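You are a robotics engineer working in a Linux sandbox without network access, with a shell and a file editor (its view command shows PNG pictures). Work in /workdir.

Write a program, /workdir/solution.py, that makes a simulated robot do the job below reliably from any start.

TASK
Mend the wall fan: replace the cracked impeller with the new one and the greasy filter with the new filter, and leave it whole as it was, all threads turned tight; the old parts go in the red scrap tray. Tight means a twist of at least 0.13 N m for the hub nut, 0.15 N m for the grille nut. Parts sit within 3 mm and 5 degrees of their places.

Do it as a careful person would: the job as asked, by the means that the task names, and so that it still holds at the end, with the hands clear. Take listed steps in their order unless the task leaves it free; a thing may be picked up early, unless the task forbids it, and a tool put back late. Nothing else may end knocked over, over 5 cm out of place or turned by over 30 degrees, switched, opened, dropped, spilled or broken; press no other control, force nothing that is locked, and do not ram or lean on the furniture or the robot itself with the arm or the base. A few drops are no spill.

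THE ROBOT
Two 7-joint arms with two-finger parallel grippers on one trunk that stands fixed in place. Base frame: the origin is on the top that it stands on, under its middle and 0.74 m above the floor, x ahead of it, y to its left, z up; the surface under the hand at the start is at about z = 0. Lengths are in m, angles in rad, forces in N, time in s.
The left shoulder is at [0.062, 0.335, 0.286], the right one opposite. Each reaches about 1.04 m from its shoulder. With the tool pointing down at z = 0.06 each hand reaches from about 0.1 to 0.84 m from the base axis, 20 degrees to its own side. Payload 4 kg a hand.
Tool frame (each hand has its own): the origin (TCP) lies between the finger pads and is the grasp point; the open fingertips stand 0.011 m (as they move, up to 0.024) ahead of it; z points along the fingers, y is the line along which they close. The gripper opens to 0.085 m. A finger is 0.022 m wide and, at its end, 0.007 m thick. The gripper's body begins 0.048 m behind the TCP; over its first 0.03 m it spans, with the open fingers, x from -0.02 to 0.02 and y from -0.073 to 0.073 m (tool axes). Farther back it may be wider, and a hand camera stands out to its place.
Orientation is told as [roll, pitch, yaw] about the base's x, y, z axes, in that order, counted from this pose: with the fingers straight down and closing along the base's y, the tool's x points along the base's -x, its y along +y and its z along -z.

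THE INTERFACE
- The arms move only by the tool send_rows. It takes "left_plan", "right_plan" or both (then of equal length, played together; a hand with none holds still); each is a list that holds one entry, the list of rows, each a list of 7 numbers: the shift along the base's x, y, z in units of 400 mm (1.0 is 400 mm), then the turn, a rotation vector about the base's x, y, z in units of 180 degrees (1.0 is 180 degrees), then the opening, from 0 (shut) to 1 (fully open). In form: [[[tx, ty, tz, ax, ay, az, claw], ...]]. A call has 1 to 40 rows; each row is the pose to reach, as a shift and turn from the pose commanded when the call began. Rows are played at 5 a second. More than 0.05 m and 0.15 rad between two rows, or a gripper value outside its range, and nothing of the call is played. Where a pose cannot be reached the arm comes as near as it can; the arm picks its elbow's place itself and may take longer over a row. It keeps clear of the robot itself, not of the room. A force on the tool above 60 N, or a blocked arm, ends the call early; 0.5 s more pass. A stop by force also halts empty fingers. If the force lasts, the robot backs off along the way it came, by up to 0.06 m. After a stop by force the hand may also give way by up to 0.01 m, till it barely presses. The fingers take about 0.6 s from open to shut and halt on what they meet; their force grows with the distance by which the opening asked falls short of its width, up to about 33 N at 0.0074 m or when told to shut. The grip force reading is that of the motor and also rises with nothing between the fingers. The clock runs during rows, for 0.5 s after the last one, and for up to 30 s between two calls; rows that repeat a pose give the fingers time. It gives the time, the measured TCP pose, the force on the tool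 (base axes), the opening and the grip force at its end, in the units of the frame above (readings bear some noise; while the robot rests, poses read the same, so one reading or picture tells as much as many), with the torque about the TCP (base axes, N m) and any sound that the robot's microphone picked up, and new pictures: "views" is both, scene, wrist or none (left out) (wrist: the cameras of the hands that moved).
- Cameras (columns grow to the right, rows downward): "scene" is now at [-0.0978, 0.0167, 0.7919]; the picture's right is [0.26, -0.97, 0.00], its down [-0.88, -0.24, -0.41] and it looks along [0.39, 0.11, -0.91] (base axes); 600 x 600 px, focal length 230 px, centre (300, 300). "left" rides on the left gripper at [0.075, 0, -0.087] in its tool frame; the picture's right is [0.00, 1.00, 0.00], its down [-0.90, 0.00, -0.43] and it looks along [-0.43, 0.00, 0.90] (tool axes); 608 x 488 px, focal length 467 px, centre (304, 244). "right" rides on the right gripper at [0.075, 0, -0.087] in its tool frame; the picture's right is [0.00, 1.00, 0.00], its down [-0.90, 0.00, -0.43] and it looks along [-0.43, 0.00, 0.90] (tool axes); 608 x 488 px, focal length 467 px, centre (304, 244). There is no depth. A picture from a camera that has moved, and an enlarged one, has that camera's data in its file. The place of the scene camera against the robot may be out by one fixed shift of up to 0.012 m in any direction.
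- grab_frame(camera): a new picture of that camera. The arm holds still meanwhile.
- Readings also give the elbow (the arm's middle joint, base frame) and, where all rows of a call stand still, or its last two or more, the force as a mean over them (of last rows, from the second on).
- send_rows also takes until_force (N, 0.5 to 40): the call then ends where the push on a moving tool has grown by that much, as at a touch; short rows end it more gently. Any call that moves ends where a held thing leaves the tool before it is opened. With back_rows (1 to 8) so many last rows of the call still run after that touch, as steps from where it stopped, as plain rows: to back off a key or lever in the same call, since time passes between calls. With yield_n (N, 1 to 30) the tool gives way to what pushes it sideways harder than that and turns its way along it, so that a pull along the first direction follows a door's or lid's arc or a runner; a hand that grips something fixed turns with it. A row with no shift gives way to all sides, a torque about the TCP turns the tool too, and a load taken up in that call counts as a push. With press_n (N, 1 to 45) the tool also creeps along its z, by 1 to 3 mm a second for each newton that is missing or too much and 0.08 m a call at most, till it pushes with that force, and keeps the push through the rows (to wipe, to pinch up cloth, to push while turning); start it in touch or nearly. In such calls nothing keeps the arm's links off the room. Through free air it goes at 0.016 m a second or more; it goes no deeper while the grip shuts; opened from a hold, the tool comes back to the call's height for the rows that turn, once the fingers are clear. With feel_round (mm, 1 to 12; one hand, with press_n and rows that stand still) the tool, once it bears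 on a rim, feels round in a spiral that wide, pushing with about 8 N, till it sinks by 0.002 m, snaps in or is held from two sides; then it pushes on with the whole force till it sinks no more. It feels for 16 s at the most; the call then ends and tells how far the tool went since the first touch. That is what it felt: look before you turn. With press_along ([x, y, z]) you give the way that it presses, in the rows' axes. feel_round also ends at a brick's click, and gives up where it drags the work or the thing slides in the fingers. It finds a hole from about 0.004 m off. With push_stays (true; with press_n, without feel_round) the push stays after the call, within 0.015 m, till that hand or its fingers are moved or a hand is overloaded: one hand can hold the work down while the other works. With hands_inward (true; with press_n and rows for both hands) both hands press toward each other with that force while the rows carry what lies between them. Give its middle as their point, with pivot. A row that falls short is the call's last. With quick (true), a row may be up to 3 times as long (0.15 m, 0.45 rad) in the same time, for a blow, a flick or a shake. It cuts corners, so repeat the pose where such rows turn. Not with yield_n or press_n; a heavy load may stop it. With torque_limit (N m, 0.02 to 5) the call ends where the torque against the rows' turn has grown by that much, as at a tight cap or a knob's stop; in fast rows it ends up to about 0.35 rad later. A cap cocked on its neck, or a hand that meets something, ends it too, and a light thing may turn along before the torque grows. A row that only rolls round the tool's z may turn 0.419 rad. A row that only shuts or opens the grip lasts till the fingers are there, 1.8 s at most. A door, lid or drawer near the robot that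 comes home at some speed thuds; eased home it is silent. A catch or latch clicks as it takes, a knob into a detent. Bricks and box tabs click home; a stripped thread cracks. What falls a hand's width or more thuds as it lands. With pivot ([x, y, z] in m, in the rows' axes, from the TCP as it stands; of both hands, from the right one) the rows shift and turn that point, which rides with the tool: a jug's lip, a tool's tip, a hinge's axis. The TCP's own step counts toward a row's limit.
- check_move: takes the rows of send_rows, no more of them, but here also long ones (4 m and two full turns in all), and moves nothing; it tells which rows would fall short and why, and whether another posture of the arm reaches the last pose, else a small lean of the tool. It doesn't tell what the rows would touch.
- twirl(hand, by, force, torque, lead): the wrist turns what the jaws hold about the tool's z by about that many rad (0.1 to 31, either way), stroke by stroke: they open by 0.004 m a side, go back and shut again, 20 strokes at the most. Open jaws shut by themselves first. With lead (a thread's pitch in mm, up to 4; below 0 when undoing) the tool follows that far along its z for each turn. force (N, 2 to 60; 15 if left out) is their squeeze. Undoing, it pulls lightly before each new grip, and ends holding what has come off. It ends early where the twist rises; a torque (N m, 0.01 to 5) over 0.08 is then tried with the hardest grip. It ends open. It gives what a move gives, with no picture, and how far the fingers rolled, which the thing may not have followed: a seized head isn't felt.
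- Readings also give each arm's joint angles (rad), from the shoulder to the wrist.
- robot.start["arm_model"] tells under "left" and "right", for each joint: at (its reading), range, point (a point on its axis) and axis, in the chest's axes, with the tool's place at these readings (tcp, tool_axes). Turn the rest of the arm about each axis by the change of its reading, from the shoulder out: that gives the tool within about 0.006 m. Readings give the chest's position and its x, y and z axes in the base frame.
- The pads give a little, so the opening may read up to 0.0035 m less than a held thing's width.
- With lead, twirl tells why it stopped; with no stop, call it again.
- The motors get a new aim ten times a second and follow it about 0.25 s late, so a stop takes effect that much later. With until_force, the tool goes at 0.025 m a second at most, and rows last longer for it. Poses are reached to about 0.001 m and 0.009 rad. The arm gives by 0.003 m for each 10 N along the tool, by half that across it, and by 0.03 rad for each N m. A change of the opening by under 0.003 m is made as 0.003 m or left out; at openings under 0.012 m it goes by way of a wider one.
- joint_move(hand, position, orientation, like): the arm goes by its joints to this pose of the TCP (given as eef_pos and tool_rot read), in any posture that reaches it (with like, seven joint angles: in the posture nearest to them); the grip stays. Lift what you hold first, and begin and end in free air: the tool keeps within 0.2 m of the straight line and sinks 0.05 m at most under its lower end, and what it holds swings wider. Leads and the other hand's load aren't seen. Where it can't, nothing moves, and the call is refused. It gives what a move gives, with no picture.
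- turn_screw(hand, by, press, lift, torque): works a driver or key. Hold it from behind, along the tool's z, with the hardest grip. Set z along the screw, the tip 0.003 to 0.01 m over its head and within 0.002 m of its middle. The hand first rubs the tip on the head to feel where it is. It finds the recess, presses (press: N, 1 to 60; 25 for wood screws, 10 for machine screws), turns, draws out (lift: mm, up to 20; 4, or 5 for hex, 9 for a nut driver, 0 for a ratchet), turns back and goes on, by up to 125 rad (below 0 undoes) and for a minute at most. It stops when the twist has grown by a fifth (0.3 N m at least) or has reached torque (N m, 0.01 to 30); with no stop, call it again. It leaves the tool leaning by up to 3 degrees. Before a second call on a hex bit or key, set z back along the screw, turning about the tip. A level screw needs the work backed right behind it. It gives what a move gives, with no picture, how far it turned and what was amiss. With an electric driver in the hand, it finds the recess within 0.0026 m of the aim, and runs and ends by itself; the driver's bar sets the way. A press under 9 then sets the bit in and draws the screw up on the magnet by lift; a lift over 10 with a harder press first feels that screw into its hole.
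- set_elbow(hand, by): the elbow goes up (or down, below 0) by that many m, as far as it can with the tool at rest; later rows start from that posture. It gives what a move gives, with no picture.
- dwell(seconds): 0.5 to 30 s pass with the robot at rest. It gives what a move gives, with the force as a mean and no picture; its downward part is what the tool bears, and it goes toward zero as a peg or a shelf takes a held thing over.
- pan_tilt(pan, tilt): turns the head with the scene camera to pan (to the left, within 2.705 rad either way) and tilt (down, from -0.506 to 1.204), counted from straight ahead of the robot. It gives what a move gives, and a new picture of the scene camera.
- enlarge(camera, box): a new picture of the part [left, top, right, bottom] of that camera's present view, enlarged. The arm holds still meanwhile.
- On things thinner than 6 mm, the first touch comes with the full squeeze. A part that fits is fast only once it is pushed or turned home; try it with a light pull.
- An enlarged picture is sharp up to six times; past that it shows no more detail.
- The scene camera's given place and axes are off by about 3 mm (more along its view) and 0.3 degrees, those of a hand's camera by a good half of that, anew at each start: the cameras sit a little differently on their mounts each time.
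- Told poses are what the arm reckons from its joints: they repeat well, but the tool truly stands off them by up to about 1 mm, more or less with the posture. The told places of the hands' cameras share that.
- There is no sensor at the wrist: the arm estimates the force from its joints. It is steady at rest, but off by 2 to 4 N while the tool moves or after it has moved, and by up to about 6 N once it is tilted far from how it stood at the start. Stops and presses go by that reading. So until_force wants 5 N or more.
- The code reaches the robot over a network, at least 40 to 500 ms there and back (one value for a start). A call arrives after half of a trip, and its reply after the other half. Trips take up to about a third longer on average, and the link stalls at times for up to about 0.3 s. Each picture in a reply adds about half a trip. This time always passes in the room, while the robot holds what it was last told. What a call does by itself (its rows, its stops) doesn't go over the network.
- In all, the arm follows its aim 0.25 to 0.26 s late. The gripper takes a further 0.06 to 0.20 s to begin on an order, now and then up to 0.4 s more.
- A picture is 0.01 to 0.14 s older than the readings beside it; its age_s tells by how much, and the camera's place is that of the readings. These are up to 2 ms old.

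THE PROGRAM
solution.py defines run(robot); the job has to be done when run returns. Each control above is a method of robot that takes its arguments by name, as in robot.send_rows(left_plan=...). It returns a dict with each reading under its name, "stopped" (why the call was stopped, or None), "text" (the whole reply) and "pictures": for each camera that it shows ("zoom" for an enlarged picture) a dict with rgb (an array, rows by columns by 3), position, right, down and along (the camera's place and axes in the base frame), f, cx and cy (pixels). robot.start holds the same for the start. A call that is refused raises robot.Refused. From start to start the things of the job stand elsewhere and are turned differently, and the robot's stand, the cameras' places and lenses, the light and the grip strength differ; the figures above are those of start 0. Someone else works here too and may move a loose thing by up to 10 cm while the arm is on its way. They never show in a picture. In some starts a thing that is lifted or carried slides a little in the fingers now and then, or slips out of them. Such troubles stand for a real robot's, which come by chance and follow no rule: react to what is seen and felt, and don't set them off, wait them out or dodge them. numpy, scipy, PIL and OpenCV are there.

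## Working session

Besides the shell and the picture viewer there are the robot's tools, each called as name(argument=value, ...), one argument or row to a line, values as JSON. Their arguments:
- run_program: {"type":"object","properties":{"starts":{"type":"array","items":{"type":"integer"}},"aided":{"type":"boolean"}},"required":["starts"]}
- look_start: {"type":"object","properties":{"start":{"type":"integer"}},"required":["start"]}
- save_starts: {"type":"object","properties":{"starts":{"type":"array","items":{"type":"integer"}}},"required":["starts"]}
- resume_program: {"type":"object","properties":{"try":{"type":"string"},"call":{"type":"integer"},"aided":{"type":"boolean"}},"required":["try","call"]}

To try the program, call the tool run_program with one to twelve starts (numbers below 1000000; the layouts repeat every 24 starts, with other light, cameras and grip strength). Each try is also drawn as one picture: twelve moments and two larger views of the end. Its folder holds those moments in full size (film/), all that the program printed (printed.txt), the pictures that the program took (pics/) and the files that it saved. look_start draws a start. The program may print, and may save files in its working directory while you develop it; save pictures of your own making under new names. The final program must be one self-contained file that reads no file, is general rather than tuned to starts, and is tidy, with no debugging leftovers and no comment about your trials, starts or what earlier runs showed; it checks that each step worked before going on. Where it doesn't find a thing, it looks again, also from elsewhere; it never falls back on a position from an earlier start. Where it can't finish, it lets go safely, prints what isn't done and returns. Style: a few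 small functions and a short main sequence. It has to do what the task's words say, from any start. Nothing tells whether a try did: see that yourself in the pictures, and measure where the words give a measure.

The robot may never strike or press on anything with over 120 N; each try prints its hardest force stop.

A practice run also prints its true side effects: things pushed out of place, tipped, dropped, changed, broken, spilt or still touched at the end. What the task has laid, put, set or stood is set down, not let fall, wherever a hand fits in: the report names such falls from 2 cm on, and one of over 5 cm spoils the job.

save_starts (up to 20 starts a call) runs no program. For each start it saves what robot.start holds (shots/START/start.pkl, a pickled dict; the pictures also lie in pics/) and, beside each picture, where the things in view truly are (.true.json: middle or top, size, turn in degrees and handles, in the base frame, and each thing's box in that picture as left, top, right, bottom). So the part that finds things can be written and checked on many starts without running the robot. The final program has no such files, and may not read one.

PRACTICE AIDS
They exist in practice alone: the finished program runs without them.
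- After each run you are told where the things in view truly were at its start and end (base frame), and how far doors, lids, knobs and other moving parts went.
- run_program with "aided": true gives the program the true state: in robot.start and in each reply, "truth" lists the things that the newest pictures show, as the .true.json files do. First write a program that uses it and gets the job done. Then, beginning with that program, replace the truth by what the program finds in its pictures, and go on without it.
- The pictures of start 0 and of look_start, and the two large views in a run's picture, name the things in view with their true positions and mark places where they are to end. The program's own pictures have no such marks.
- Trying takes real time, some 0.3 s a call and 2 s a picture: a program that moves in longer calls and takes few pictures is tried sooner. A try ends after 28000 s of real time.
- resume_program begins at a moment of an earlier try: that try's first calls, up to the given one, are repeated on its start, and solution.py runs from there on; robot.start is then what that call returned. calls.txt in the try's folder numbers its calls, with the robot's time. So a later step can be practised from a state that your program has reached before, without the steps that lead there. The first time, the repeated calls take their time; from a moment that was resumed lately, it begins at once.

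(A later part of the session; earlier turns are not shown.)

```bash
cd /workdir; cat src/e_bench* src/f_plan*
```

```text
# ---------------------------------------------------------------- what is where

FLAT = np.array([0.01, 0.01, 0.001, 0.1, 0, 0])         # play in the pose of a thing that lies level
LOOSE = np.array([0.01, 0.01, 0.004, 0.1, 0.05, 0.05])  # and of one that may not
GOOD = 0.7                                              # share of an outline that must agree with a picture


class Bench:
    """The robot, and what it knows of the table and the things on it."""

    def __init__(self, robot):
        self.robot, self.arm, self.other_arm = robot, Arm(robot, 'left'), Arm(robot, 'right')
        self.fan = Thing('fan', (0.085, 0.085), 0, 0.115, CLOSED_FAN, PI, 0.105, 0.018)
        self.grille = Thing('grille', (0.085, 0.085), 0, 0.036, grille_outline(0.02), PI, 0.026, 0.018, (0, 0.079), fitted=True)
        self.nuts, self.hub_nut = [make_grille_nut(-STUDS), make_grille_nut(STUDS)], make_hub_nut()
        self.old_filter = make_filter('greasy filter', -BLUE, True)
        self.new_filter = make_filter('new filter', 0.4 * LIGHT, False)
        self.old_impeller = make_impeller('cracked impeller', OLIVE, True)
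        self.new_impeller = make_impeller('new impeller', BLUE, False)
        self.tray = Thing('scrap tray', (0.14, 0.08), 0, 0.025, edges(box(0.14, 0.08), RED, 0.025, 0.012))
        self.leaflet = make_leaflet()
        self.things = [self.fan, self.grille, *self.nuts, self.hub_nut, self.old_filter, self.new_filter,
                       self.old_impeller, self.new_impeller, self.tray, self.leaflet]
        self.fixtures = [Thing('arm', (0, 0), 0.055, 9, pose=level(arm.shoulder)) for arm in (self.arm, self.other_arm)]
        self.fixtures += [Thing('pole', (0.11, 0), 0.036, 9, pose=level((-0.085, 0))),
                          Thing('foot of the pole', (0, 0), 0.053, 0.1, pose=level((0, 0)))]
        self.table = self.bare = self.home = self.held = self.hold = None
        self.mount = np.zeros(6)

    def seat_of(self, part):
        return level(self.fan.pose[:2] + turned([part.seat[0], 0], self.fan.pose[3]), part.seat[1], self.fan.pose[3])

    def set_pose(self, thing, pose):
        thing.pose = pose
        if thing is self.fan:
            for part in self.things:
                if part.fitted:
                    part.pose = self.seat_of(part)

    def set_fitted(self, part, fitted):
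        part.fitted = fitted
        self.fan.outline, self.fan.period = (CLOSED_FAN, PI) if self.grille.fitted else (OPEN_FAN, PI / 2)

    def in_hand(self):
        """Where the held part is now."""
        return carried(self.hold[0], self.hold[1], self.arm.pose)

    def obstacles(self, *skip):
        return [thing for thing in self.things + self.fixtures
                if thing.pose is not None and not thing.fitted and thing is not self.held and thing not in skip]

    def support(self, pose):
        """What lies under a part at this pose, other than the table."""
        return [thing for thing in (self.fan, self.tray) if thing.pose is not None and thing.holds(pose)]

    def rise_needed(self, poses, points, margin, *skip):
        """How far each pose must rise for the points that ride with it to clear all things by the margin."""
        points = placed(points, poses)
        top = np.max([thing.top_at(points, margin) for thing in self.obstacles(*skip)], axis=0)
        return (top + margin - points[..., 2]).max(-1)

    def look(self):
        """A view from the working hand, without its fingers."""
        view = View(self.robot.grab_frame(camera=self.arm.side)['pictures'][self.arm.side], self.mount)
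        for shape in finger_shapes(self.arm.width):
            view.hide(placed(shape, self.arm.pose))
        return view

    def overview(self, picture):
        """A view from the head, without the robot itself."""
        view, cube = View(picture), mirrored([(1, 1, -1), (1, 1, 1)])
        for arm in (self.arm, self.other_arm):
            view.hide(np.vstack([arm.shoulder * (1, 1, 0.15) + 0.042 * cube, arm.shoulder + 0.05 * cube]))
            view.hide(np.vstack([arm.shoulder + 0.045 * cube, arm.elbow + 0.045 * cube]))
        return view

    def could_lie(self, thing, pose):
        """Whether there is something to bear the thing at this pose, and no other thing is there."""
        if pose[2] > 0.02:
            return self.fan.holds(pose) and not any(
                nut is not thing and nut.fitted and apart(nut.pose, pose) < 0.02 for nut in self.nuts)
        on_table = self.table is None or self.table.holds(pose)
        return on_table and all(other.distance(pose) > 0 for other in self.obstacles(thing, self.tray))

    def spot(self, view, thing, near, radius, play=FLAT):
        """The thing's pose in this view, if it lies within the radius of that one."""
        guesses = [pose for pose in search(view, thing.outline, near, radius, thing.period) if self.could_lie(thing, pose)]
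        fits = [fit(view, thing.outline, pose, play * (1, 1, 1, *[thing.period > 0] * 3), thing.height / 25 + 0.003)
                for pose in guesses[:4 if radius > 0.03 else 1]]
        pose, share = max(fits, key=lambda one: one[1], default=(None, 0))
        return pose if share > GOOD else None

    def see(self, view, thing, near, radius):
        """Note where the thing lies if this view shows it, be it on the table or on the fan."""
        if thing.fitted:
            self.see(view, self.fan, level(near, 0, self.fan.pose[3]), radius + abs(thing.seat[0]))
            tries = [(thing.pose, 0.006)]
        else:
            tries = [(level(near, 0.004 * (self.tray in self.support(near) and thing is not self.tray), near[3]), radius)]
            if thing.seat and self.fan.pose is not None and apart(self.fan.pose, near) < radius + 0.1:
                tops = (0.099,) if self.grille.fitted else (0.079, 0.052, thing.seat[1])
                tries += [(level(self.fan.pose, z, near[3]), 0.085) for z in tops]
        for guess, within in tries:
            pose = self.spot(view, thing, guess, within, FLAT if thing.fitted else FLAT + UP * 0.002)
            if pose is not None:
                self.set_pose(thing, pose)
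                return True
        return False

    def note_table(self, view):
        """Find the table's edges and its bare wood. Beyond the edges ahead of the robot there may be a wall."""
        things = [thing for thing in self.things if thing.pose is not None and not thing.fitted]
        self.table = find_table(view, np.vstack([placed(thing.footprint(margin=-0.015), thing.pose)[:, :2] for thing in things]))
        for k in range(4):
            yaw = self.table.pose[3] + k * PI / 2
            if np.cos(yaw) > 0.3:
                middle = self.table.pose[:2] + turned([self.table.half[k % 2] + 1, 0], yaw)
                self.fixtures.append(Thing('wall', (1, 3), 0, 9, pose=level(middle, 0, yaw)))
        red, green, blue = np.moveaxis(cv2.GaussianBlur(view.image, (0, 0), 1.5), -1, 0)
        tone = np.dstack([(green - blue) / np.maximum(red - blue, 0.01), red - blue]).astype(np.float32)
        pixels = view.project(placed(self.table.footprint(margin=-0.1), self.table.pose)).astype(np.float32)
        hue, depth = np.median(cv2.remap(tone, pixels[None], None, cv2.INTER_NEAREST)[0], axis=0)
        view.clear[:] = (abs(tone[..., 0] - hue) < 0.13) & (tone[..., 1] > 0.35 * depth)
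        for thing in things:
            corners = np.vstack([thing.footprint(z, 0.02) for z in (0, thing.height)])
            cv2.fillConvexPoly(view.clear, cv2.convexHull(view.project(placed(corners, thing.pose)).astype(np.int32)), 1)
        self.bare = view

    def room_at(self, part, poses):
        """How far the part would be from other things at each pose; below 0 where the table has no bare place for it."""
        points = placed(part.footprint(), poses)
        room = np.min([thing.distance(points).min(-1) for thing in self.obstacles(part)], axis=0)
        bare = self.bare.sample(self.bare.project(points * (1, 1, 0)))[1] | ~self.table.holds(points, 0.03)
        return np.where(bare.all(-1), room, -1)


# ---------------------------------------------------------------- planning

LEANS = [0] + [sign * lean for lean in np.arange(0.08, 0.6, 0.08) for sign in (-1, 1)]
BULGES = [(out, 0) for out in (0, -.05, .05, -.1, .1, -.17, .17, -.25, .25, -.4)] + [(0, .3), (0, -.3), (0, .6), (-.1, .5)]
PACES = [(0, 1), (0, 0.3), (0.35, 0.65), (0.7, 1)]   # the part of a way on which the hand turns
HOVER = 0.09


def table_grid(bench, step, yaws):
    """Level poses all over that part of the table which the arm reaches well."""
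    xy = bench.arm.shoulder[:2] + step * (np.indices((int(1.4 / step),) * 2).reshape(2, -1).T - int(0.7 / step))
    xy = xy[bench.table.holds(xy, 0.085) & (abs(apart(xy, bench.arm.shoulder) - 0.465) < 0.205) & (xy[:, 0] > 0.08)]
    return np.vstack([np.c_[xy, np.tile([0, yaw, 0, 0], (len(xy), 1))] for yaw in yaws])


def free_spots(bench, part, near):
    """Places to set a part down, the best first: close to `near`, with room round them, away from the table's edge."""
    poses = table_grid(bench, 0.02, [0] if part.radius else bench.table.pose[3] + np.arange(4) * PI / 2)
    room = bench.room_at(part, poses)
    elbow_room = np.min([thing.distance(poses) for thing in bench.obstacles(part) if thing.height > 0.09], axis=0)
    cost = apart(poses, near) + 3 * np.maximum(0.06 - room, 0) + 3 * np.maximum(0.13 - elbow_room, 0)
    cost += 2 * np.maximum(apart(poses, bench.arm.shoulder) - 0.58, 0) + 0.15 * ~bench.table.holds(poses, 0.12)
    if part.pitch and bench.grille.fitted:
        cost += sum(apart(poses, spot) < 0.17 for spot in free_spots(bench, bench.grille, near)[:1])
    return list(poses[room > 0.02][np.argsort(cost[room > 0.02])][:200])


def work_places(bench):
    """Poses for the fan at which the hand can turn all the way round on each of its threads, the nearest first."""
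    fan, circle = bench.fan, np.vstack([placed(hand_shape(0.04), YAW * yaw) for yaw in np.arange(8) * PI / 4])
    poses = np.vstack([fan.pose * (1, 1, 0, 1, 0, 0), table_grid(bench, 0.015, fan.pose[3] + np.arange(-6, 7) * PI / 12)])
    sites = placed([(0, 0, 0.058), (-STUDS, 0, 0.105), (STUDS, 0, 0.105)], poses)
    fine = (apart(sites, bench.arm.shoulder) > (0.26, 0.245, 0.245)).all(1) & (apart(sites, np.zeros(2)) > 0.19).all(1)
    poses, sites = poses[fine], sites[fine]
    room, shift = bench.room_at(fan, poses), apart(poses, fan.pose) + 0.05 * abs(poses[:, 3] - fan.pose[3])
    for k in np.argsort(shift + 2 * np.maximum(0.035 - room, 0) * (shift > 0)):
        hands = np.c_[sites[k], np.zeros((3, 3))]
        if (room[k] > 0.015 or shift[k] == 0) and (bench.rise_needed(hands, circle, 0.015, fan) < 0).all():
            yield poses[k]


def hand_for(bench, part, pose, lean, across):
    """The best hand pose that holds the part at this pose, and its cost. `across` is the hand's yaw on a handle."""
    arm, heading = bench.arm, bench.arm.heading(pose)
    turns = np.linspace(TURN_LOW, TURN_HIGH, 15) if part.radius else np.array([(pose[3] + across - heading) % (2 * PI) - 2 * PI])
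    hands = np.array([[*pose[:2], pose[2] + part.pinch + 0.01 * abs(lean), heading + turn, lean, 0] for turn in turns])
    shape, skip = hand_shape(part.width + 0.02), (part, *bench.support(pose))
    fine = (turns > TURN_LOW - 0.2) & (turns < TURN_HIGH + 0.2) & arm.reaches(hands) & arm.reaches(hands + UP * HOVER)
    fine &= bench.rise_needed(hands, shape, 0.006, *skip) < 0
    cost = 0.1 * abs(turns + PI) + 0.1 * abs(turns - arm.polar(arm.pose)[3]) + 3 * abs(lean) + np.where(fine, 0, np.inf)
    cost += sum(0.4 * (bench.rise_needed(hands, shape, margin, *skip) > 0) for margin in (0.015, 0.03))
    return hands[cost.argmin()], cost.min()


def best_target(bench, part, targets, lean, across):
    """Of the targets, in their order of merit, the one that suits this grip best: its cost, itself and the hand's pose."""
    best = np.inf, None, None
    for k, target in enumerate(targets):
        if 0.01 * k < best[0]:
            hand, cost = hand_for(bench, part, target, lean, across)
            best = min(best, (cost + 0.01 * k, target, hand), key=lambda one: one[0])
    return best


def plan_grip(bench, part, targets, leans=LEANS):
    """A hand pose in which to take the part so that it can be set down level at one of the targets, or None.

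    A handle may be taken askew if its part lies on the table, where it can turn as the fingers shut.
    """
    skews = [0] if part.radius or bench.support(part.pose) else [0, -0.25, 0.25, -0.5, 0.5]
    grips, plans = [], []
    for lean, across, skew in product(leans, [0] if part.radius else [0, PI], skews):
        hand, cost = hand_for(bench, part, part.pose, lean, across + skew)
        grips.append((cost + 4 * abs(skew), hand, lean, across))
    for cost, hand, lean, across in sorted(grips, key=lambda grip: grip[0]):
        if cost < min([total for total, _ in plans], default=np.inf):
            plans.append((cost + best_target(bench, part, targets, lean, across)[0], hand))
    total, hand = min(plans, key=lambda plan: plan[0], default=(np.inf, None))
    return hand if total < np.inf else None


def route(bench, goal, points):
    """A way to a hand pose, round the shoulder, as short and as low as the things on the table allow."""
    arm, share = bench.arm, np.linspace(0, 1, 61)
    start, end = arm.polar(arm.pose), arm.polar(goal)
    for margin in (0.025, 0.012, 0.002):
        ways = []
        for bulge, pace in product(BULGES, PACES):
            way = start + (end - start) * share[:, None]
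            way[:, :2] += np.outer(np.minimum(1, 4 * np.minimum(share, 1 - share)), bulge)
            way[:, 0] = np.maximum(way[:, 0], min(start[0], end[0], 0.185))
            way[:, 3] = np.interp(share, pace, (start[3], end[3]))
            way = arm.cartesian(way)
            way[:, 2] = np.minimum(start[2], end[2])
            wrist = arm.wrist(way)
            folded = np.sqrt(np.maximum(FOLDED ** 2 - (wrist[:, :2] ** 2).sum(1), 0)) - wrist[:, 2]
            z = way[:, 2] + np.max([bench.rise_needed(way, points, margin), folded, 0 * share], axis=0)
            z = np.where(apart(way[:, None], way[None]) < 0.03, z, 0).max(1)
            way[:, 2] = np.minimum(np.maximum.accumulate(z), np.maximum.accumulate(z[::-1])[::-1])
            way[:, 2] = np.maximum(way[:, 2], np.interp(share, [0, 0.15, 0.85, 1], [start[2], 0, 0, end[2]]))
            if way[:, 2].max() < max(0.36, start[2] + 0.001) and arm.reaches(way[1:-1]).all():
                ways.append((np.linalg.norm(np.diff(way[:, :3], axis=0), axis=1).sum() + way[:, 2].max() + 0.01 * (pace != (0, 1)) + 0.3 * np.abs(bulge).sum(), way))
        if ways:
            return min(ways, key=lambda one: one[0])[1]
    raise Trouble('there is no clear way for the hand')
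```

```bash
cd /workdir; cat src/g_handle* src/h_steps*
```

```text
# ---------------------------------------------------------------- moving, looking and handling

def travel(bench, goal, opening=None):
    """Take the hand, and what it holds, to the goal or as low over it as is clear."""
    arm = bench.arm
    points = hand_shape(max(arm.width, opening or 0))
    if bench.held:
        load = placed(bench.held.footprint(), bench.in_hand())
        points = np.vstack([points, attitude(arm.pose).inv().apply(load - arm.pose[:3])])
    way = route(bench, goal, points)
    if way[0, 2] > arm.pose[2] + 0.004:
        arm.follow([arm.pose + UP * (way[0, 2] - arm.pose[2])], 0.03)
    for leg in np.array_split(way[1:], 1 + int(np.ptp(arm.heading(way)) / 1.1)):
        arm.follow(leg, 0.03 if bench.held else 0.04, opening)
        arm.straighten()


def hover(bench, place, z, turn=-PI):
    """Bring the empty hand to where its camera looks down on a place."""
    arm = bench.arm
    polar = np.r_[np.clip(apart(place, arm.shoulder), 0.22, 0.6), arm.heading(place), z, turn, 0, 0]
    for _ in range(8):
        goal = arm.cartesian(polar)
        goal[:2] -= turned([0.02, 0], goal[3])
        if bench.rise_needed(goal, hand_shape(0.07), 0.025) < 0.33 - z:
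            break
        polar[0] += 0.04 * np.sign(0.3 - polar[0])
    travel(bench, goal, 0.07)


def stand_aside(bench):
    """Swing the working arm out of the head's view."""
    goal = bench.arm.cartesian([0.33, 2.1, 0.33, -PI, 0, 0])
    bench.arm.follow([bench.arm.pose + UP * max(0.33 - bench.arm.pose[2], 0)] if bench.table is None else [bench.arm.pose])
    travel(bench, goal)


def lookouts(bench, near):
    """Ever wider views, each with the place and the radius to search: from here, from higher up, then from all over."""
    yield bench.look(), near, 0.12
    ring_round = [bench.arm.cartesian([radius, heading, 0, 0, 0, 0]) for radius in (0.3, 0.55) for heading in np.arange(-2.4, 1.7, 0.5)]
    places = [place for place in sorted(ring_round, key=lambda place: apart(place, near)) if bench.table.holds(place)]
    for place, turn in [(near, -2.0), (near, -4.6)] + [(place, -PI) for place in places]:
        try:
            hover(bench, place, 0.26, turn)
        except Trouble:
            continue
        yield bench.look(), level(place, 0, near[3]), 0.25


def find(bench, thing):
    for view, near, radius in lookouts(bench, thing.pose):
        if bench.see(view, thing, near, radius):
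            return
    raise Trouble(f'the {thing.name} is nowhere to be seen')


def approach(bench, part, plan):
    """Bring the open fingers round a part, following it if it is moved. `plan` gives the hand's pose on it."""
    arm, opening = bench.arm, part.width + (0.013 if part.radius else 0.024)
    for _ in range(6):
        above = plan() + UP * HOVER
        travel(bench, above, opening + 0.02)
        find(bench, part)
        hand = plan()
        if apart(hand, arm.pose) > 0.04 or abs(hand - arm.pose)[3:].max() > 0.35 or arm.pose[2] > above[2] + 0.1:
            continue
        arm.follow([hand + UP * (arm.pose[2] - hand[2])], opening=opening)
        if arm.lower(hand) < 0.003:
            pose = bench.spot(bench.look(), part, part.pose, 0.005)
            if pose is not None and apart(pose, hand) < (0.0035 if bench.mount.any() else 0.006):
                bench.set_pose(part, pose)
                return
        arm.follow([arm.pose + UP * (above[2] - arm.pose[2])])
    raise Trouble(f'the fingers did not get round the {part.name}')


def take_hold(bench, part):
    """Shut the fingers on the part between them and note how it lies in them."""
    arm = bench.arm
    arm.grip(0)
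    if abs(arm.width - part.width + 0.001) > 0.004:
        raise Trouble(f'the fingers did not shut on the {part.name}')
    yaw = part.pose[3] + (0 if part.radius else wrap(arm.pose[3] - part.pose[3], PI))
    pose = level(arm.pose, arm.pose[2] - part.pinch - 0.01 * abs(arm.pose[4]), yaw)
    bench.held, bench.hold = part, (pose, arm.pose)
    if part.seat:
        bench.set_fitted(part, False)
    measure_hold(bench, bench.look())


def measure_hold(bench, view):
    """See how the held part lies in the fingers."""
    part, guess = bench.held, bench.in_hand()
    play = LOOSE if part.period else LOOSE * (1, 1, 0.2, 0, 0, 0)
    starts = [guess] + search(view, part.outline, guess, 0.012, part.period if part.radius else 0)[:1]
    pose, share = max((fit(view, part.outline, start, play) for start in starts), key=lambda one: one[1])
    if share > GOOD - 0.15:
        bench.hold = pose, bench.arm.pose


def pick(bench, part, targets, leans=LEANS):
    """Take a part in such a way that it can go to one of the poses that `targets` gives."""
    def plan():
        hand = plan_grip(bench, part, targets(), leans)
        if hand is None:
            raise Trouble(f'there is no way to grip the {part.name}')
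        return hand
    approach(bench, part, plan)
    take_hold(bench, part)
    lift(bench)


def lift(bench):
    """Draw the held part straight up, clear of what it stood on or in."""
    foot = bench.in_hand()[2]
    clear = 0.122 if bench.held.seat and bench.fan.holds(bench.arm.pose) else foot + 0.012
    if bench.arm.follow([bench.arm.pose + UP * max(clear - foot, 0.012)], 0.005, until_force=20):
        raise Trouble(f'the {bench.held.name} is stuck')


def hand_at(bench, target, yaw=None):
    """The hand's pose when the held part stands at the target; with a round part the hand takes the yaw given."""
    now = bench.in_hand()
    target = level(target, target[2], target[3] if yaw is None else now[3] + yaw - bench.arm.pose[3])
    hand = carried(bench.arm.pose, now, target)
    hand[3] = bench.arm.heading(hand) + (hand[3] - bench.arm.heading(hand)) % (2 * PI) - 2 * PI
    return hand


def plan_place(bench, targets):
    """The target to which the held part can go as it is held, and the hand's yaw there if that is free."""
    part, lean = bench.held, hand_at(bench, bench.in_hand())[4]
    _, target, hand = best_target(bench, part, targets, lean, bench.arm.pose[3] - bench.in_hand()[3])
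    if target is None:
        raise Trouble(f'there is no place for the {part.name}')
    return target, hand[3] if part.radius else None


def release(bench):
    """Let go of the held part where it stands, and draw the hand up."""
    arm, part = bench.arm, bench.held
    bench.set_pose(part, bench.in_hand() * (1, 1, 1, 1, 0, 0))
    bench.held = None
    arm.grip(part.width + 0.013)
    arm.follow([arm.pose + UP * HOVER], 0.02)


def set_down(bench, targets):
    """Stand the held part at one of these poses, and see where it has come to rest."""
    arm, part = bench.arm, bench.held
    target, yaw = plan_place(bench, targets)
    travel(bench, hand_at(bench, target, yaw) + UP * 0.015)
    measure_hold(bench, bench.look())
    if arm.lower(hand_at(bench, target, yaw), 0.008) > 0.007:
        arm.follow([arm.pose + UP * 0.015])
        raise Trouble(f'something is in the way of the {part.name}')
    release(bench)
    find(bench, part)


def let_go(bench):
    """After a trouble: set down what the hand still holds, and bring the hand up."""
    arm, part = bench.arm, bench.held
    if part and arm.width > part.width - 0.006:
        try:
            lift(bench)
            return set_down(bench, free_spots(bench, part, arm.pose))
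        except Trouble:
            if bench.held and arm.width > part.width - 0.006:
                arm.lower(arm.pose - UP * bench.in_hand()[2], 0.008)
                return release(bench)
    if bench.held:
        bench.set_pose(part, level(bench.in_hand(), 0, bench.in_hand()[3]))
        bench.held = None
    arm.grip(max(arm.opening, arm.width + 0.012))
    arm.follow([arm.pose + UP * max(0.16 - arm.pose[2], 0.02)])


# ---------------------------------------------------------------- threads and seats

STROKE = TURN_HIGH - TURN_LOW
TIGHT = 0.22    # N m, with a margin over what either nut needs


def on_axis(bench, nut, height, turn):
    """The hand's pose on a nut that stands so far up its thread."""
    return level(nut.pose, nut.seat[1] + height + nut.pinch, bench.arm.heading(nut.pose) + turn)


def stroke(bench, nut, height, way):
    """Take a new grip on the nut and turn it as far as the wrist goes: 1 undoes it, -1 does it up. Tell if it bound."""
    arm, share = bench.arm, np.linspace(0, 1, 13)[:, None]
    start = on_axis(bench, nut, height, TURN_LOW if way > 0 else TURN_HIGH)
    if abs(start[3] - arm.pose[3]) > 0.05:
        arm.play(arm.pose + share * YAW * (start[3] - arm.pose[3]), nut.width + 0.012)
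    arm.follow([start])
    turning = arm.pose + share * way * STROKE * (YAW + UP * nut.pitch / (2 * PI))
    return arm.play(turning, 0, **({} if way > 0 else {'torque_limit': 0.3}))


def unscrew(bench, nut):
    """Undo a nut and lift it off."""
    approach(bench, nut, lambda: on_axis(bench, nut, max(nut.pose[2] - nut.seat[1], 0), TURN_LOW))
    for height in np.arange(0, nut.travel - nut.pitch, STROKE * nut.pitch / (2 * PI)):
        stroke(bench, nut, height, 1)
    if 'still held' not in bench.arm.twirl(by=-31, force=20, lead=-1000 * nut.pitch)[0]:
        raise Trouble(f'the {nut.name} has not come off')
    take_hold(bench, nut)
    lift(bench)


def run_down(bench, nut):
    """Start the held nut, which stands on the tip of its thread, and turn it most of the way down."""
    arm, start, rise = bench.arm, bench.in_hand(), STROKE * nut.pitch / (2 * PI)
    arm.follow([carried(arm.pose, start, start - share * (STROKE * YAW + rise * UP)) for share in np.linspace(0, 1, 20)])
    nut.pose, bench.held = bench.seat_of(nut), None
    bench.set_fitted(nut, True)
    for height in np.arange(nut.travel - rise, 1.2 * rise, -rise):
        if stroke(bench, nut, height, -1):
            break


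def tighten(bench, nut):
    """Turn the nut between the fingers until it takes the torque, and once more to be sure that it stays."""
    for by in (20, 2, 2):
        stopped, rolled = bench.arm.twirl(by=by, force=15, torque=TIGHT, lead=1000 * nut.pitch)
        if 'torque' in stopped and rolled < 0.3:
            return
    raise Trouble(f'the {nut.name} has not come tight')


def seats(bench, part):
    seat = bench.seat_of(part) + UP * part.travel
    return [seat, seat + YAW * PI] if part is bench.new_filter else [seat]


def lower_into_seat(bench, part):
    """Line the held part up over its place in the fan and lower it until it sits there."""
    arm = bench.arm
    target, yaw = plan_place(bench, seats(bench, part))
    yaw, flip = arm.heading(target) + TURN_HIGH if part.pitch else yaw, target[3] - bench.fan.pose[3]
    for nudge in [(0, 0), (0, 0), *turned([0.0013, 0], np.arange(4) * PI / 2)]:
        for _ in range(3):
            above = hand_at(bench, seats(bench, part)[0] + YAW * flip, yaw)
            travel(bench, above + UP * (0.14 - target[2]))
            view = bench.look()
            measure_hold(bench, view)
            view.hide(placed(np.vstack([part.footprint(z, 0.002) for z in (0, part.height)]), bench.in_hand()))
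            if part is not bench.grille and not bench.see(view, bench.fan, bench.fan.pose, 0.11):
                raise Trouble('the fan is not where it was')
            goal = hand_at(bench, seats(bench, part)[0] + YAW * flip + np.r_[nudge, 0, 0, 0, 0], yaw)
            if apart(goal, arm.pose) < 0.01:
                break
        height = arm.lower(goal, 0.006)
        if abs(height + 0.001) < 0.003:
            return
        arm.follow([arm.pose + UP * (0.125 - bench.in_hand()[2])], 0.01)
    raise Trouble(f'the {part.name} does not go into its place')


def sits_right(bench, part):
    """Look whether a part lies in its place in the fan."""
    view = bench.look()
    bench.see(view, bench.fan, bench.fan.pose, 0.02)
    seat = bench.seat_of(part)
    pose = bench.spot(view, part, seat, 0.008, LOOSE * (0.05, 0.05, 1, 1, 1, 1) if part.pitch else LOOSE)
    return pose is not None and np.linalg.norm(pose[:3] - seat[:3]) < 0.0028 and abs(pose[4:]).max() < 0.05


# ---------------------------------------------------------------- the steps

TRIES = 6


def survey(bench):
    """Get both arms out of the head's view and find everything on the table."""
    if bench.other_arm.pose[2] < 0.7:
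        bench.other_arm.raise_high()
    stand_aside(bench)
    things, middle = [bench.leaflet, bench.fan, bench.tray, bench.new_filter, bench.new_impeller], level((0.25, 0.15))
    views = [bench.overview(bench.robot.grab_frame(camera='scene')['pictures']['scene'])]
    for pan in (None, 0.8, -0.2):
        if pan and any(thing.pose is None for thing in things):
            views.append(bench.overview(bench.robot.pan_tilt(pan=pan, tilt=1.2)['pictures']['scene']))
        for thing in things:
            if thing.pose is None:
                bench.see(views[-1], thing, middle, 0.65)
    if bench.leaflet.pose is None or bench.fan.pose is None:
        raise Trouble('the fan or the leaflet is not to be seen')
    if bench.table is None:
        bench.note_table(views[0])
    for thing in things:
        if thing.pose is None and not any(bench.see(view, thing, *where) for view, *where in lookouts(bench, middle)):
            raise Trouble(f'the {thing.name} is nowhere to be seen')


def make_room(bench):
    """If the fan stands too close to the arm to be worked on, move it a little."""
    fan = bench.fan
    for place in work_places(bench):
        if apart(place, fan.pose) == 0 and place[3] == fan.pose[3]:
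            return
        if plan_grip(bench, fan, [place]) is not None:
            pick(bench, fan, lambda: [place])
            bench.home = fan.pose if bench.home is None else bench.home
            return set_down(bench, [place])
    raise Trouble('there is no room to work on the fan')


def calibrate(bench):
    """Look at the fan from all sides to learn how the hand's camera sits on its mount."""
    views, poses = [], []
    for turn, z in ((-1.1, 0.21), (-2.5, 0.16), (-3.9, 0.21), (-5.3, 0.17)):
        hover(bench, bench.fan.pose, z, turn)
        views.append(bench.look())
        poses.append(bench.spot(views[-1], bench.fan, bench.fan.pose, 0.03, LOOSE))
        if poses[-1] is None or apart(poses[-1], poses[0]) > 0.012:
            find(bench, bench.fan)
            raise Trouble('the fan is not where it was')
    bench.mount, pose = find_mount(views, bench.fan.outline, poses)
    bench.set_pose(bench.fan, pose)


def take_off(bench, part):
    """Take a part off the fan and stand it on the table."""
    def spots():
        return free_spots(bench, part, bench.fan.pose)
    if part.fitted and part.pitch:
        unscrew(bench, part)
    else:
        pick(bench, part, spots)
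    set_down(bench, spots())


def scrap(bench, part):
    """Take an old part out of the fan and lay it in the tray."""
    tray = bench.tray

    def spots():
        ends = [tray.pose[:2] + turned([x, y], tray.pose[3]) for y in (0, -0.01, 0.01)[:3 if part.radius else 1] for x in (-0.064, 0.064)]
        return [level(end, 0.004, tray.pose[3] + k * PI / 2) for end in ends for k in range(1 if part.radius else 4)
                if all(other.distance(end) > 0.055 for other in bench.obstacles(part, tray))]
    hover(bench, tray.pose, 0.24)
    find(bench, tray)
    pick(bench, part, spots)
    set_down(bench, spots())
    hover(bench, tray.pose, 0.24)
    find(bench, tray)
    if not tray.holds(placed(part.footprint(), part.pose), 0.002).all():
        raise Trouble(f'the {part.name} is not in the tray')


def fetch(bench, part):
    """Take up a part with the hand upright; if it lies badly for that, first move it to a better place."""
    for _ in range(3):
        if plan_grip(bench, part, seats(bench, part), [0]) is not None:
            return pick(bench, part, lambda: seats(bench, part), [0])
        pick(bench, part, lambda: free_spots(bench, part, bench.fan.pose))
        set_down(bench, [spot for spot in free_spots(bench, part, bench.fan.pose)])
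    raise Trouble(f'there is no way to grip the {part.name}')


def put_on(bench, part):
    """Put a part in its place in the fan; a nut is turned tight."""
    if part.fitted:
        take_off(bench, part)
    if part is bench.grille:
        hover(bench, bench.fan.pose, 0.2)
        find(bench, bench.fan)
    fetch(bench, part)
    lower_into_seat(bench, part)
    if part.pitch:
        run_down(bench, part)
        tighten(bench, part)
        bench.arm.follow([bench.arm.pose + UP * 0.05], 0.02)
    else:
        release(bench)
        bench.set_fitted(part, True)
    if not sits_right(bench, part):
        raise Trouble(f'the {part.name} does not sit right')


def put_back(bench):
    """Stand the fan where it stood."""
    if bench.home is not None and (apart(bench.fan.pose, bench.home) > 0.025 or abs(bench.fan.pose[3] - bench.home[3]) > 0.3):
        pick(bench, bench.fan, lambda: [bench.home * (1, 1, 0, 1, 0, 0)])
        set_down(bench, [bench.home * (1, 1, 0, 1, 0, 0)])
        if apart(bench.fan.pose, bench.home) > 0.02:
            raise Trouble('the fan is not back in its place')


def persist(bench, step, *parts):
    """Do a step, if need be several times; tell whether it worked."""
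    for _ in range(TRIES):
        try:
            step(bench, *parts)
            return True
        except (Trouble, bench.robot.Refused) as trouble:
            print(f'Trouble: {trouble}')
        try:
            let_go(bench)
        except (Trouble, bench.robot.Refused) as trouble:
            print(f'Trouble: {trouble}')
    return False


def run(robot):
    bench = Bench(robot)
    steps = [('find the things', survey),
             ('make room to work', make_room),
             ('set up the camera', calibrate),
             ('take off the first grille nut', take_off, bench.nuts[0]),
             ('take off the second grille nut', take_off, bench.nuts[1]),
             ('take off the grille', take_off, bench.grille),
             ('scrap the greasy filter', scrap, bench.old_filter),
             ('take off the hub nut', take_off, bench.hub_nut),
             ('scrap the cracked impeller', scrap, bench.old_impeller),
             ('fit the new impeller', put_on, bench.new_impeller),
             ('tighten the hub nut', put_on, bench.hub_nut),
             ('fit the new filter', put_on, bench.new_filter),
             ('fit the grille', put_on, bench.grille),
             ('tighten the first grille nut', put_on, bench.nuts[0]),
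             ('tighten the second grille nut', put_on, bench.nuts[1]),
             ('put the fan back', put_back)]
    while steps and persist(bench, *steps[0][1:]):
        steps.pop(0)
    persist(bench, stand_aside)
    print('Not done: ' + '; '.join(step[0] for step in steps) if steps else 'The fan is mended.')
```

```bash
cd /workdir; cat dev/logger.py dev/off.py dev/ev.py dev/resume.py dev/show.sh dev/build.sh dev/sub.py; ls runs
```

```text
# ================================================================ development logger
import pickle, time, traceback, copy, base64, zlib
LOG = open('log.txt', 'w')
STATE = None
FRAMES = open('frames.pkl', 'wb')
FIRST = 0
LAST = 99
CALL0 = 0
DEPTH = [0]
def log(*a):
    print(f'[{SPY.n:4d} {SPY.clock:6.1f}]', '  ' * DEPTH[0] + ' '.join(str(x) for x in a), file=LOG, flush=True)
def fm(p, k=1000):
    p = np.asarray(p, float)
    return '(' + ' '.join(f'{v*1000:.1f}' for v in p[:3]) + (' | ' + ' '.join(f'{v:.3f}' for v in p[3:]) if len(p) > 3 else '') + ')'
class Spy:
    def __init__(s, robot):
        s.robot, s.start, s.Refused, s.n, s.clock, s.truth, s.rep = robot, robot.start, robot.Refused, CALL0, robot.start.get('clock', 0), robot.start.get('truth'), robot.start
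    def __getattr__(s, name):
        def call(**kw):
            t0 = time.time()
            try: rep = getattr(s.robot, name)(**kw)
            except s.Refused as e:
                log('REFUSED', name, e); raise
            s.n += 1; s.clock = rep.get('clock', s.clock)
            if rep.get('pictures'):
                s.truth = rep.get('truth'); b = BENCH
                pickle.dump(dict(n=s.n, k=s.n - CALL0, cam=list(rep['pictures']), position=[p['position'] for p in rep['pictures'].values()], truth=s.truth, pose=b.arm.pose, width=b.arm.width, mount=b.mount, held=b.held and (b.held.name, b.in_hand()), things=[(t.name, t.pose, t.fitted) for t in b.things]), FRAMES); FRAMES.flush()
            side = 'right' if 'right_plan' in kw or kw.get('hand') == 'right' else 'left'
            if side + '_eef_pos' in rep and name not in ('grab_frame', 'enlarge'):
                s.rep = rep
                extra = ' | '.join(l[:260] for l in rep['text'].split('\n') if not l.startswith(('left_', 'right_', 'chest', 'head', 'clock', 'left joints', 'right joints', 'truth')))
                what = {k: (len(v[0]) if k.endswith('_plan') else v) for k, v in kw.items() if k not in ('position', 'orientation', 'like', 'hand')}
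                log('.', name[:5], ' '.join(f'{k[:5]}={v}' for k, v in what.items()), fm(np.r_[rep[side + '_eef_pos'], rep[side + '_tool_rot'][::-1]]), 'f', rep[side + '_wrist_force'], 'tz', rep[side + '_torque'][2], 'w', rep[side + '_width'], 'el', np.round(rep[side + '_joint angles'], 2), extra)
            return rep
        return call
NAMES = {'fan': 'fan housing', 'grille': 'fan grille', 'scrap tray': 'red scrap tray'}
def versus(thing, pose):
    if pose is None: return 'None'
    ts = [t for t in SPY.truth or [] if t['name'] == NAMES.get(thing.name, thing.name) and 'centre' in t]
    if not ts: return fm(pose)
    t = min(ts, key=lambda t: apart(np.array(t['centre']), pose))
    half = {'fan': 0.055, 'grille': 0.018, 'scrap tray': 0.0125, 'leaflet': 0.1325}.get(thing.name, thing.height / 2)
    c = placed([(0, 0, half)], pose)[0]
    return f"{fm(pose)} ERR {fm(c - t['centre'])} yaw {np.degrees(wrap(pose[3] - np.radians(t['yaw'] + 90 * (thing.name == 'leaflet')), thing.period or 1e-9)):.1f} tilt {t['tilt']}"
def brief(a):
    return a.name if isinstance(a, Thing) else fm(a) if isinstance(a, np.ndarray) and a.ndim == 1 else f'{a:.4g}' if isinstance(a, float) else str(a) if isinstance(a, (int, str, bool, np.bool_)) or a is None else ''
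def traced(f, after=None, quiet=False):
    def g(*a, **k):
        if not quiet: log('>', f.__name__, *[brief(x) for x in a]); DEPTH[0] += 1
        t0 = time.process_time()
        try: r = f(*a, **k)
        except Exception as e:
            if not quiet: log('!', f.__name__, repr(e))
            raise
        finally:
            if not quiet: DEPTH[0] -= 1
        if after: log('<', f.__name__, after(r, *a), f'{time.process_time() - t0:.1f}s')
        return r
    g.__name__ = f.__name__
    return g
SHARES = []
_fit = fit
def fit(*a, **k):
    r = _fit(*a, **k); SHARES.append(round(float(r[1]), 2)); return r
def shares():
    s = list(SHARES); SHARES.clear(); return s
Bench.spot = traced(Bench.spot, lambda r, b, v, th, near, rad, *a: f'{th.name} z{near[2]:.3f} r{rad:.3f} {shares()} {versus(th, r)}', True)
measure_hold = traced(measure_hold, lambda r, b, *a: f'{b.held.name} {shares()} {versus(b.held, b.in_hand())} off {fm(attitude(b.arm.pose).inv().apply(b.in_hand()[:3] - b.arm.pose[:3]))}', True)
find_mount = traced(find_mount, lambda r, *a: f'{fm(r[0])} {versus(BENCH.fan, r[1])}', True)
Arm.lower = traced(Arm.lower, lambda r, a, goal, *x: f'goal {fm(goal)} height {r*1000:.1f}', True)
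for _n in TRACE if 'TRACE' in globals() else 'travel hover stand_aside find approach take_hold pick lift release set_down let_go unscrew run_down tighten lower_into_seat fetch'.split():
    if _n in globals(): globals()[_n] = traced(globals()[_n])
sits_right = traced(sits_right, lambda r, *a: r, True)
_persist = persist
COUNT = [0]
def persist(bench, step, *parts):
    global BENCH
    BENCH = bench; k = COUNT[0]; COUNT[0] += 1
    if k == 0 and STATE: thaw(bench, pickle.loads(zlib.decompress(base64.b64decode(STATE))))
    if k < FIRST or k > LAST: return True
    log('=====', k, step.__name__, *[p.name for p in parts])
    pickle.dump((SPY.n, freeze(bench)), open(f'state{k}.pkl', 'wb'))
    return _persist(bench, step, *parts)
def freeze(b):
    d = {'things': [(t.pose, t.fitted) for t in b.things], 'fixtures': [dict(vars(t)) for t in b.fixtures], 'table': b.table and dict(vars(b.table)),
         'arms': [(a.pose, a.width, a.opening, a.elbow) for a in (b.arm, b.other_arm)],
         'bare': b.bare and {k: v for k, v in vars(b.bare).items() if k != 'image'}}
    d['rest'] = {k: v for k, v in vars(b).items() if v is None and k not in ('table', 'bare') or isinstance(v, (np.ndarray, float, int, bool))}
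    return d
def thaw(b, d):
    for t, (pose, fitted) in zip(b.things, d['things']): t.pose, t.fitted = pose, fitted
    b.set_fitted(b.grille, b.grille.fitted)
    b.fixtures = [Thing(**t) for t in d['fixtures']]; b.table = d['table'] and Thing(**d['table'])
    for a, s in zip((b.arm, b.other_arm), d['arms']): a.pose, a.width, a.opening, a.elbow = s[:4]
    if d['bare']:
        b.bare = View.__new__(View); vars(b.bare).update(d['bare']); b.bare.image = np.zeros(b.bare.clear.shape + (3,), np.float32)
    vars(b).update(d['rest'])
_print = print
def print(*a, **k):
    if 'file' in k: return _print(*a, **k)
    log('PRINT', *a); _print(f'[{SPY.n} {SPY.clock:.0f}s step {COUNT[0]-1}]', *[str(x)[:110] for x in a])
_run = run
def run(robot):
    global SPY
    SPY = Spy(robot)
    if STATE: SPY.start = {**START, **{k: v for k, v in robot.start.items() if k != 'arm_model'}}
    try: _run(SPY)
    except Exception:
        log(traceback.format_exc()); _print(traceback.format_exc()[-600:])
import sys,pickle,json,time,glob,os
exec(open('/workdir/dev/final.py').read())
np.set_printoptions(precision=4,suppress=True,linewidth=200)
def load(f):
    j=json.load(open(f[:-4]+'.json')); j=j.get('camera',j) if isinstance(j.get('camera'),dict) else j
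    return {**j,'rgb':cv2.imread(f)[...,::-1].copy()}
def draw(im,view,outline,pose,k=1,col=(0,255,0),off=(0,0)):
    for p in view.project(placed(seen_points(outline,pose,view),pose)): cv2.circle(im,tuple(np.round(((p+0.5-off)*k-0.5)*16).astype(int)),16,col,-1,cv2.LINE_AA,4)
def crop(view,pic,c,half,k):
    x,y=np.round(view.project(np.array(c))).astype(int); im=cv2.copyMakeBorder(pic['rgb'],600,600,600,600,0)[y+600-half:y+600+half,x+600-half:x+600+half]
    return cv2.resize(np.uint8(255*(im/255.)**0.6),None,fx=k,fy=k,interpolation=cv2.INTER_CUBIC),np.array([x-half,y-half])
def save(ims,n=4):
    while len(ims)%n: ims.append(ims[0]*0)
    cv2.imwrite('/tmp/a.png',np.vstack([np.hstack(ims[i:i+n]) for i in range(0,len(ims),n)])[...,::-1])
class Fake: pass
def bench(s=0):
    r=Fake(); r.start=pickle.load(open(f'/workdir/shots/{s%24}/start.pkl','rb')); return Bench(r)
def frames(run):
    out=[]; f=open(f'/workdir/runs/{run}/frames.pkl','rb'); pics={}
    for j in sorted(glob.glob(f'/workdir/runs/{run}/pics/*.json')): pics.setdefault(tuple(json.load(open(j))['position']),[]).append(j[:-5]+'.png')
    while True:
        try: r=pickle.load(f)
        except EOFError: return {r['n']:r for r in out}
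        c=pics.get(tuple(r['position'][0]),[None]); r['file']=c.pop(0) if len(c)>1 else c[0]; r['run']=run; out.append(r)
def view_of(r):
    pic=load(r['file']); v=View(pic,r['mount'] if r['cam']==['left'] else np.zeros(6))
    if r['cam']==['left']:
        for shape in finger_shapes(r['width']): v.hide(placed(shape,r['pose']))
    return pic,v
NAMES={'fan':'fan housing','grille':'fan grille','scrap tray':'red scrap tray'}
def true_poses(r,th):
    half={'fan':0.055,'grille':0.018,'scrap tray':0.0125,'leaflet':0.1325}.get(th.name,th.height/2)
    return [level(t['centre'],t['centre'][2]-half,np.radians(t['yaw']+90*(th.name=='leaflet'))) for t in r['truth'] or [] if t['name']==NAMES.get(th.name,th.name) and 'centre' in t]
def overlay(r,th,pose,outline=None):
    pic,v=view_of(r); im=np.uint8(255*(pic['rgb']/255.)**0.7); im[v.clear==0]//=2; o=th.outline if outline is None else outline
    m=match(v,o,pose,3); px=v.project(placed(m[0],pose)); d=abs(((px-m[1])*m[2]).sum(1))
    for p,s,dd,c in zip(px,m[3],d,m[4]):
        cv2.circle(im,tuple(np.round(p*16).astype(int)),24,(90,90,255) if not c else (255,0,0) if s==0 else (255,0,255) if dd>max(1.2,0.0006/v.pixel_size(pose[:3])) else (0,255,0) if s>0.7 else (255,255,0),-1,cv2.LINE_AA,4)
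    return im
"""ev.py RUNS...: refit every looked-for thing from its true pose; report shares and errors."""
exec(open('/workdir/dev/off.py').read())
import re,collections
only=[a[2:] for a in sys.argv[1:] if a.startswith('--')]
b=bench(); TH={t.name:t for t in b.things}; R=collections.defaultdict(list)
for run in [a for a in sys.argv[1:] if not a.startswith('--')]:
    F=frames(run); seen=set(); last={}
    for l in open(f'runs/{run}/log.txt'):
        m=re.search(r'< (spot|measure_hold) ([a-z ]+?) (z\S+ r(\S+) )?\[',l)
        if not m or int(l[1:5]) not in F: continue
        n,name=int(l[1:5]),m[2]; r=F[n]; th=TH[name]
        if (n,name) in seen or r['cam']!=['left'] or not r['mount'].any() or (only and not any(o in name for o in only)): continue
        seen.add((n,name)); ts=true_poses(r,th)
        if not ts: continue
        t=min(ts,key=lambda t:apart(t,r['pose']))
        if apart(t,r['pose'])>0.1: continue
        pic,v=view_of(r); o=th.outline; held=m[1]!='spot'
        if name=='fan':
            o=CLOSED_FAN if r['things'][1][2] else OPEN_FAN
            if r['held'] and r['held'][0]!='fan': h=TH[r['held'][0]]; v.hide(placed(np.vstack([h.footprint(z,0.002) for z in (0,h.height)]),r['held'][1]))
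        play=(LOOSE if th.period else LOOSE*(1,1,.2,0,0,0)) if held else FLAT*(1,1,1,*[th.period>0]*3)
        p,q=fit(v,o,t,play); ctx='held' if held else 'close' if m[4]=='0.005' else 'far'
        e=turned((p-t)[:2],-r['pose'][3])
        R[name+(' open' if o is OPEN_FAN else ''),ctx,'fan' if t[2]>0.02 and not held else ''].append((q,*(1000*np.r_[e,p[2]-t[2]]),np.hypot(*p[4:]),run,n))
for k in sorted(R):
    a=np.array([x[:5] for x in R[k]],float); w=min(R[k])
    print(f"{' '.join(k):32s} n{len(a):3d} q {np.percentile(a[:,0],[0,10,50]).round(2)} err {a[:,1:4].mean(0).round(1)} sd {a[:,1:4].std(0).round(1)} tilt {a[:,4].max():.3f} worst {w[5]} {w[6]}")
"""resume.py RUN STEP [LAST]: build solution.py that goes on from that step; prints the call number."""
import sys,pickle,base64,zlib,os,subprocess
run,step=sys.argv[1],int(sys.argv[2]); last=int(sys.argv[3]) if len(sys.argv)>3 else 99
n,d=pickle.load(open(f'/workdir/runs/{run}/state{step}.pkl','rb'))
s=pickle.load(open(f"/workdir/shots/{int(run.split('start')[1])%24}/start.pkl",'rb')); s.pop('pictures'); s.pop('text')
open('/tmp/res.py','w').write(f"STATE={base64.b64encode(zlib.compress(pickle.dumps(d)))!r}\nFIRST={step}\nLAST={last}\nCALL0={n}\nSTART={s!r}\n")
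subprocess.run(['/workdir/dev/build.sh','/tmp/res.py',*sys.argv[4:]]); print('call',n)
#!/bin/bash
# show.sh RUN FROMSTEP [TOSTEP] : results and troubles only
f=/workdir/runs/$1/log.txt; to=$(( ${3:-98} + 1 ))
sed -n "/===== $2 /,/===== $to /p" $f | grep -E "${PAT:- < | ! |=====|PRINT|REFUSED|twirl|stopped|heard|reach|Error|File}" | sed 's/ el \[[^]]*\]//; s/  */ /g; s/stopped in row \([0-9]*\) (left hand): the force on the tool changed.*/touch \1/; s/ 0.000 0.000)/)/g; s/ [0-9.]*s$//' | cut -c1-${W:-170}
#!/bin/bash
cd /workdir; cat src/[a-h]_*.py > dev/final.py
if [ "$1" = final ]; then cp dev/final.py solution.py; else cat dev/final.py dev/logger.py "$@" > solution.py; fi
def sub(f,a,b,n=1):
    f='/workdir/src/'+[x for x in __import__('os').listdir('/workdir/src') if x.startswith(f)][0]
    s=open(f).read(); assert a in s,(f,a); assert n==0 or s.count(a)==1,('many',f,a); open(f,'w').write(s.replace(a,b))
002_start1
004_start0
005_start0
006_start0
007_start0
008_start11
009_start11
010_start11
011_start11
012_start11
013_start11
014_start11
015_start11
016_start11
017_start0
017_start1
017_start13
017_start15
017_start17
017_start2
017_start20
017_start22
017_start3
017_start5
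017_start6
017_start8
018_start0
018_start22
018_start5
018_start7
019_start0
019_start13
019_start15
019_start20
019_start22
019_start6
020_start0
021_start0
022_start0
023_start0
023_start15
023_start20
023_start6
```

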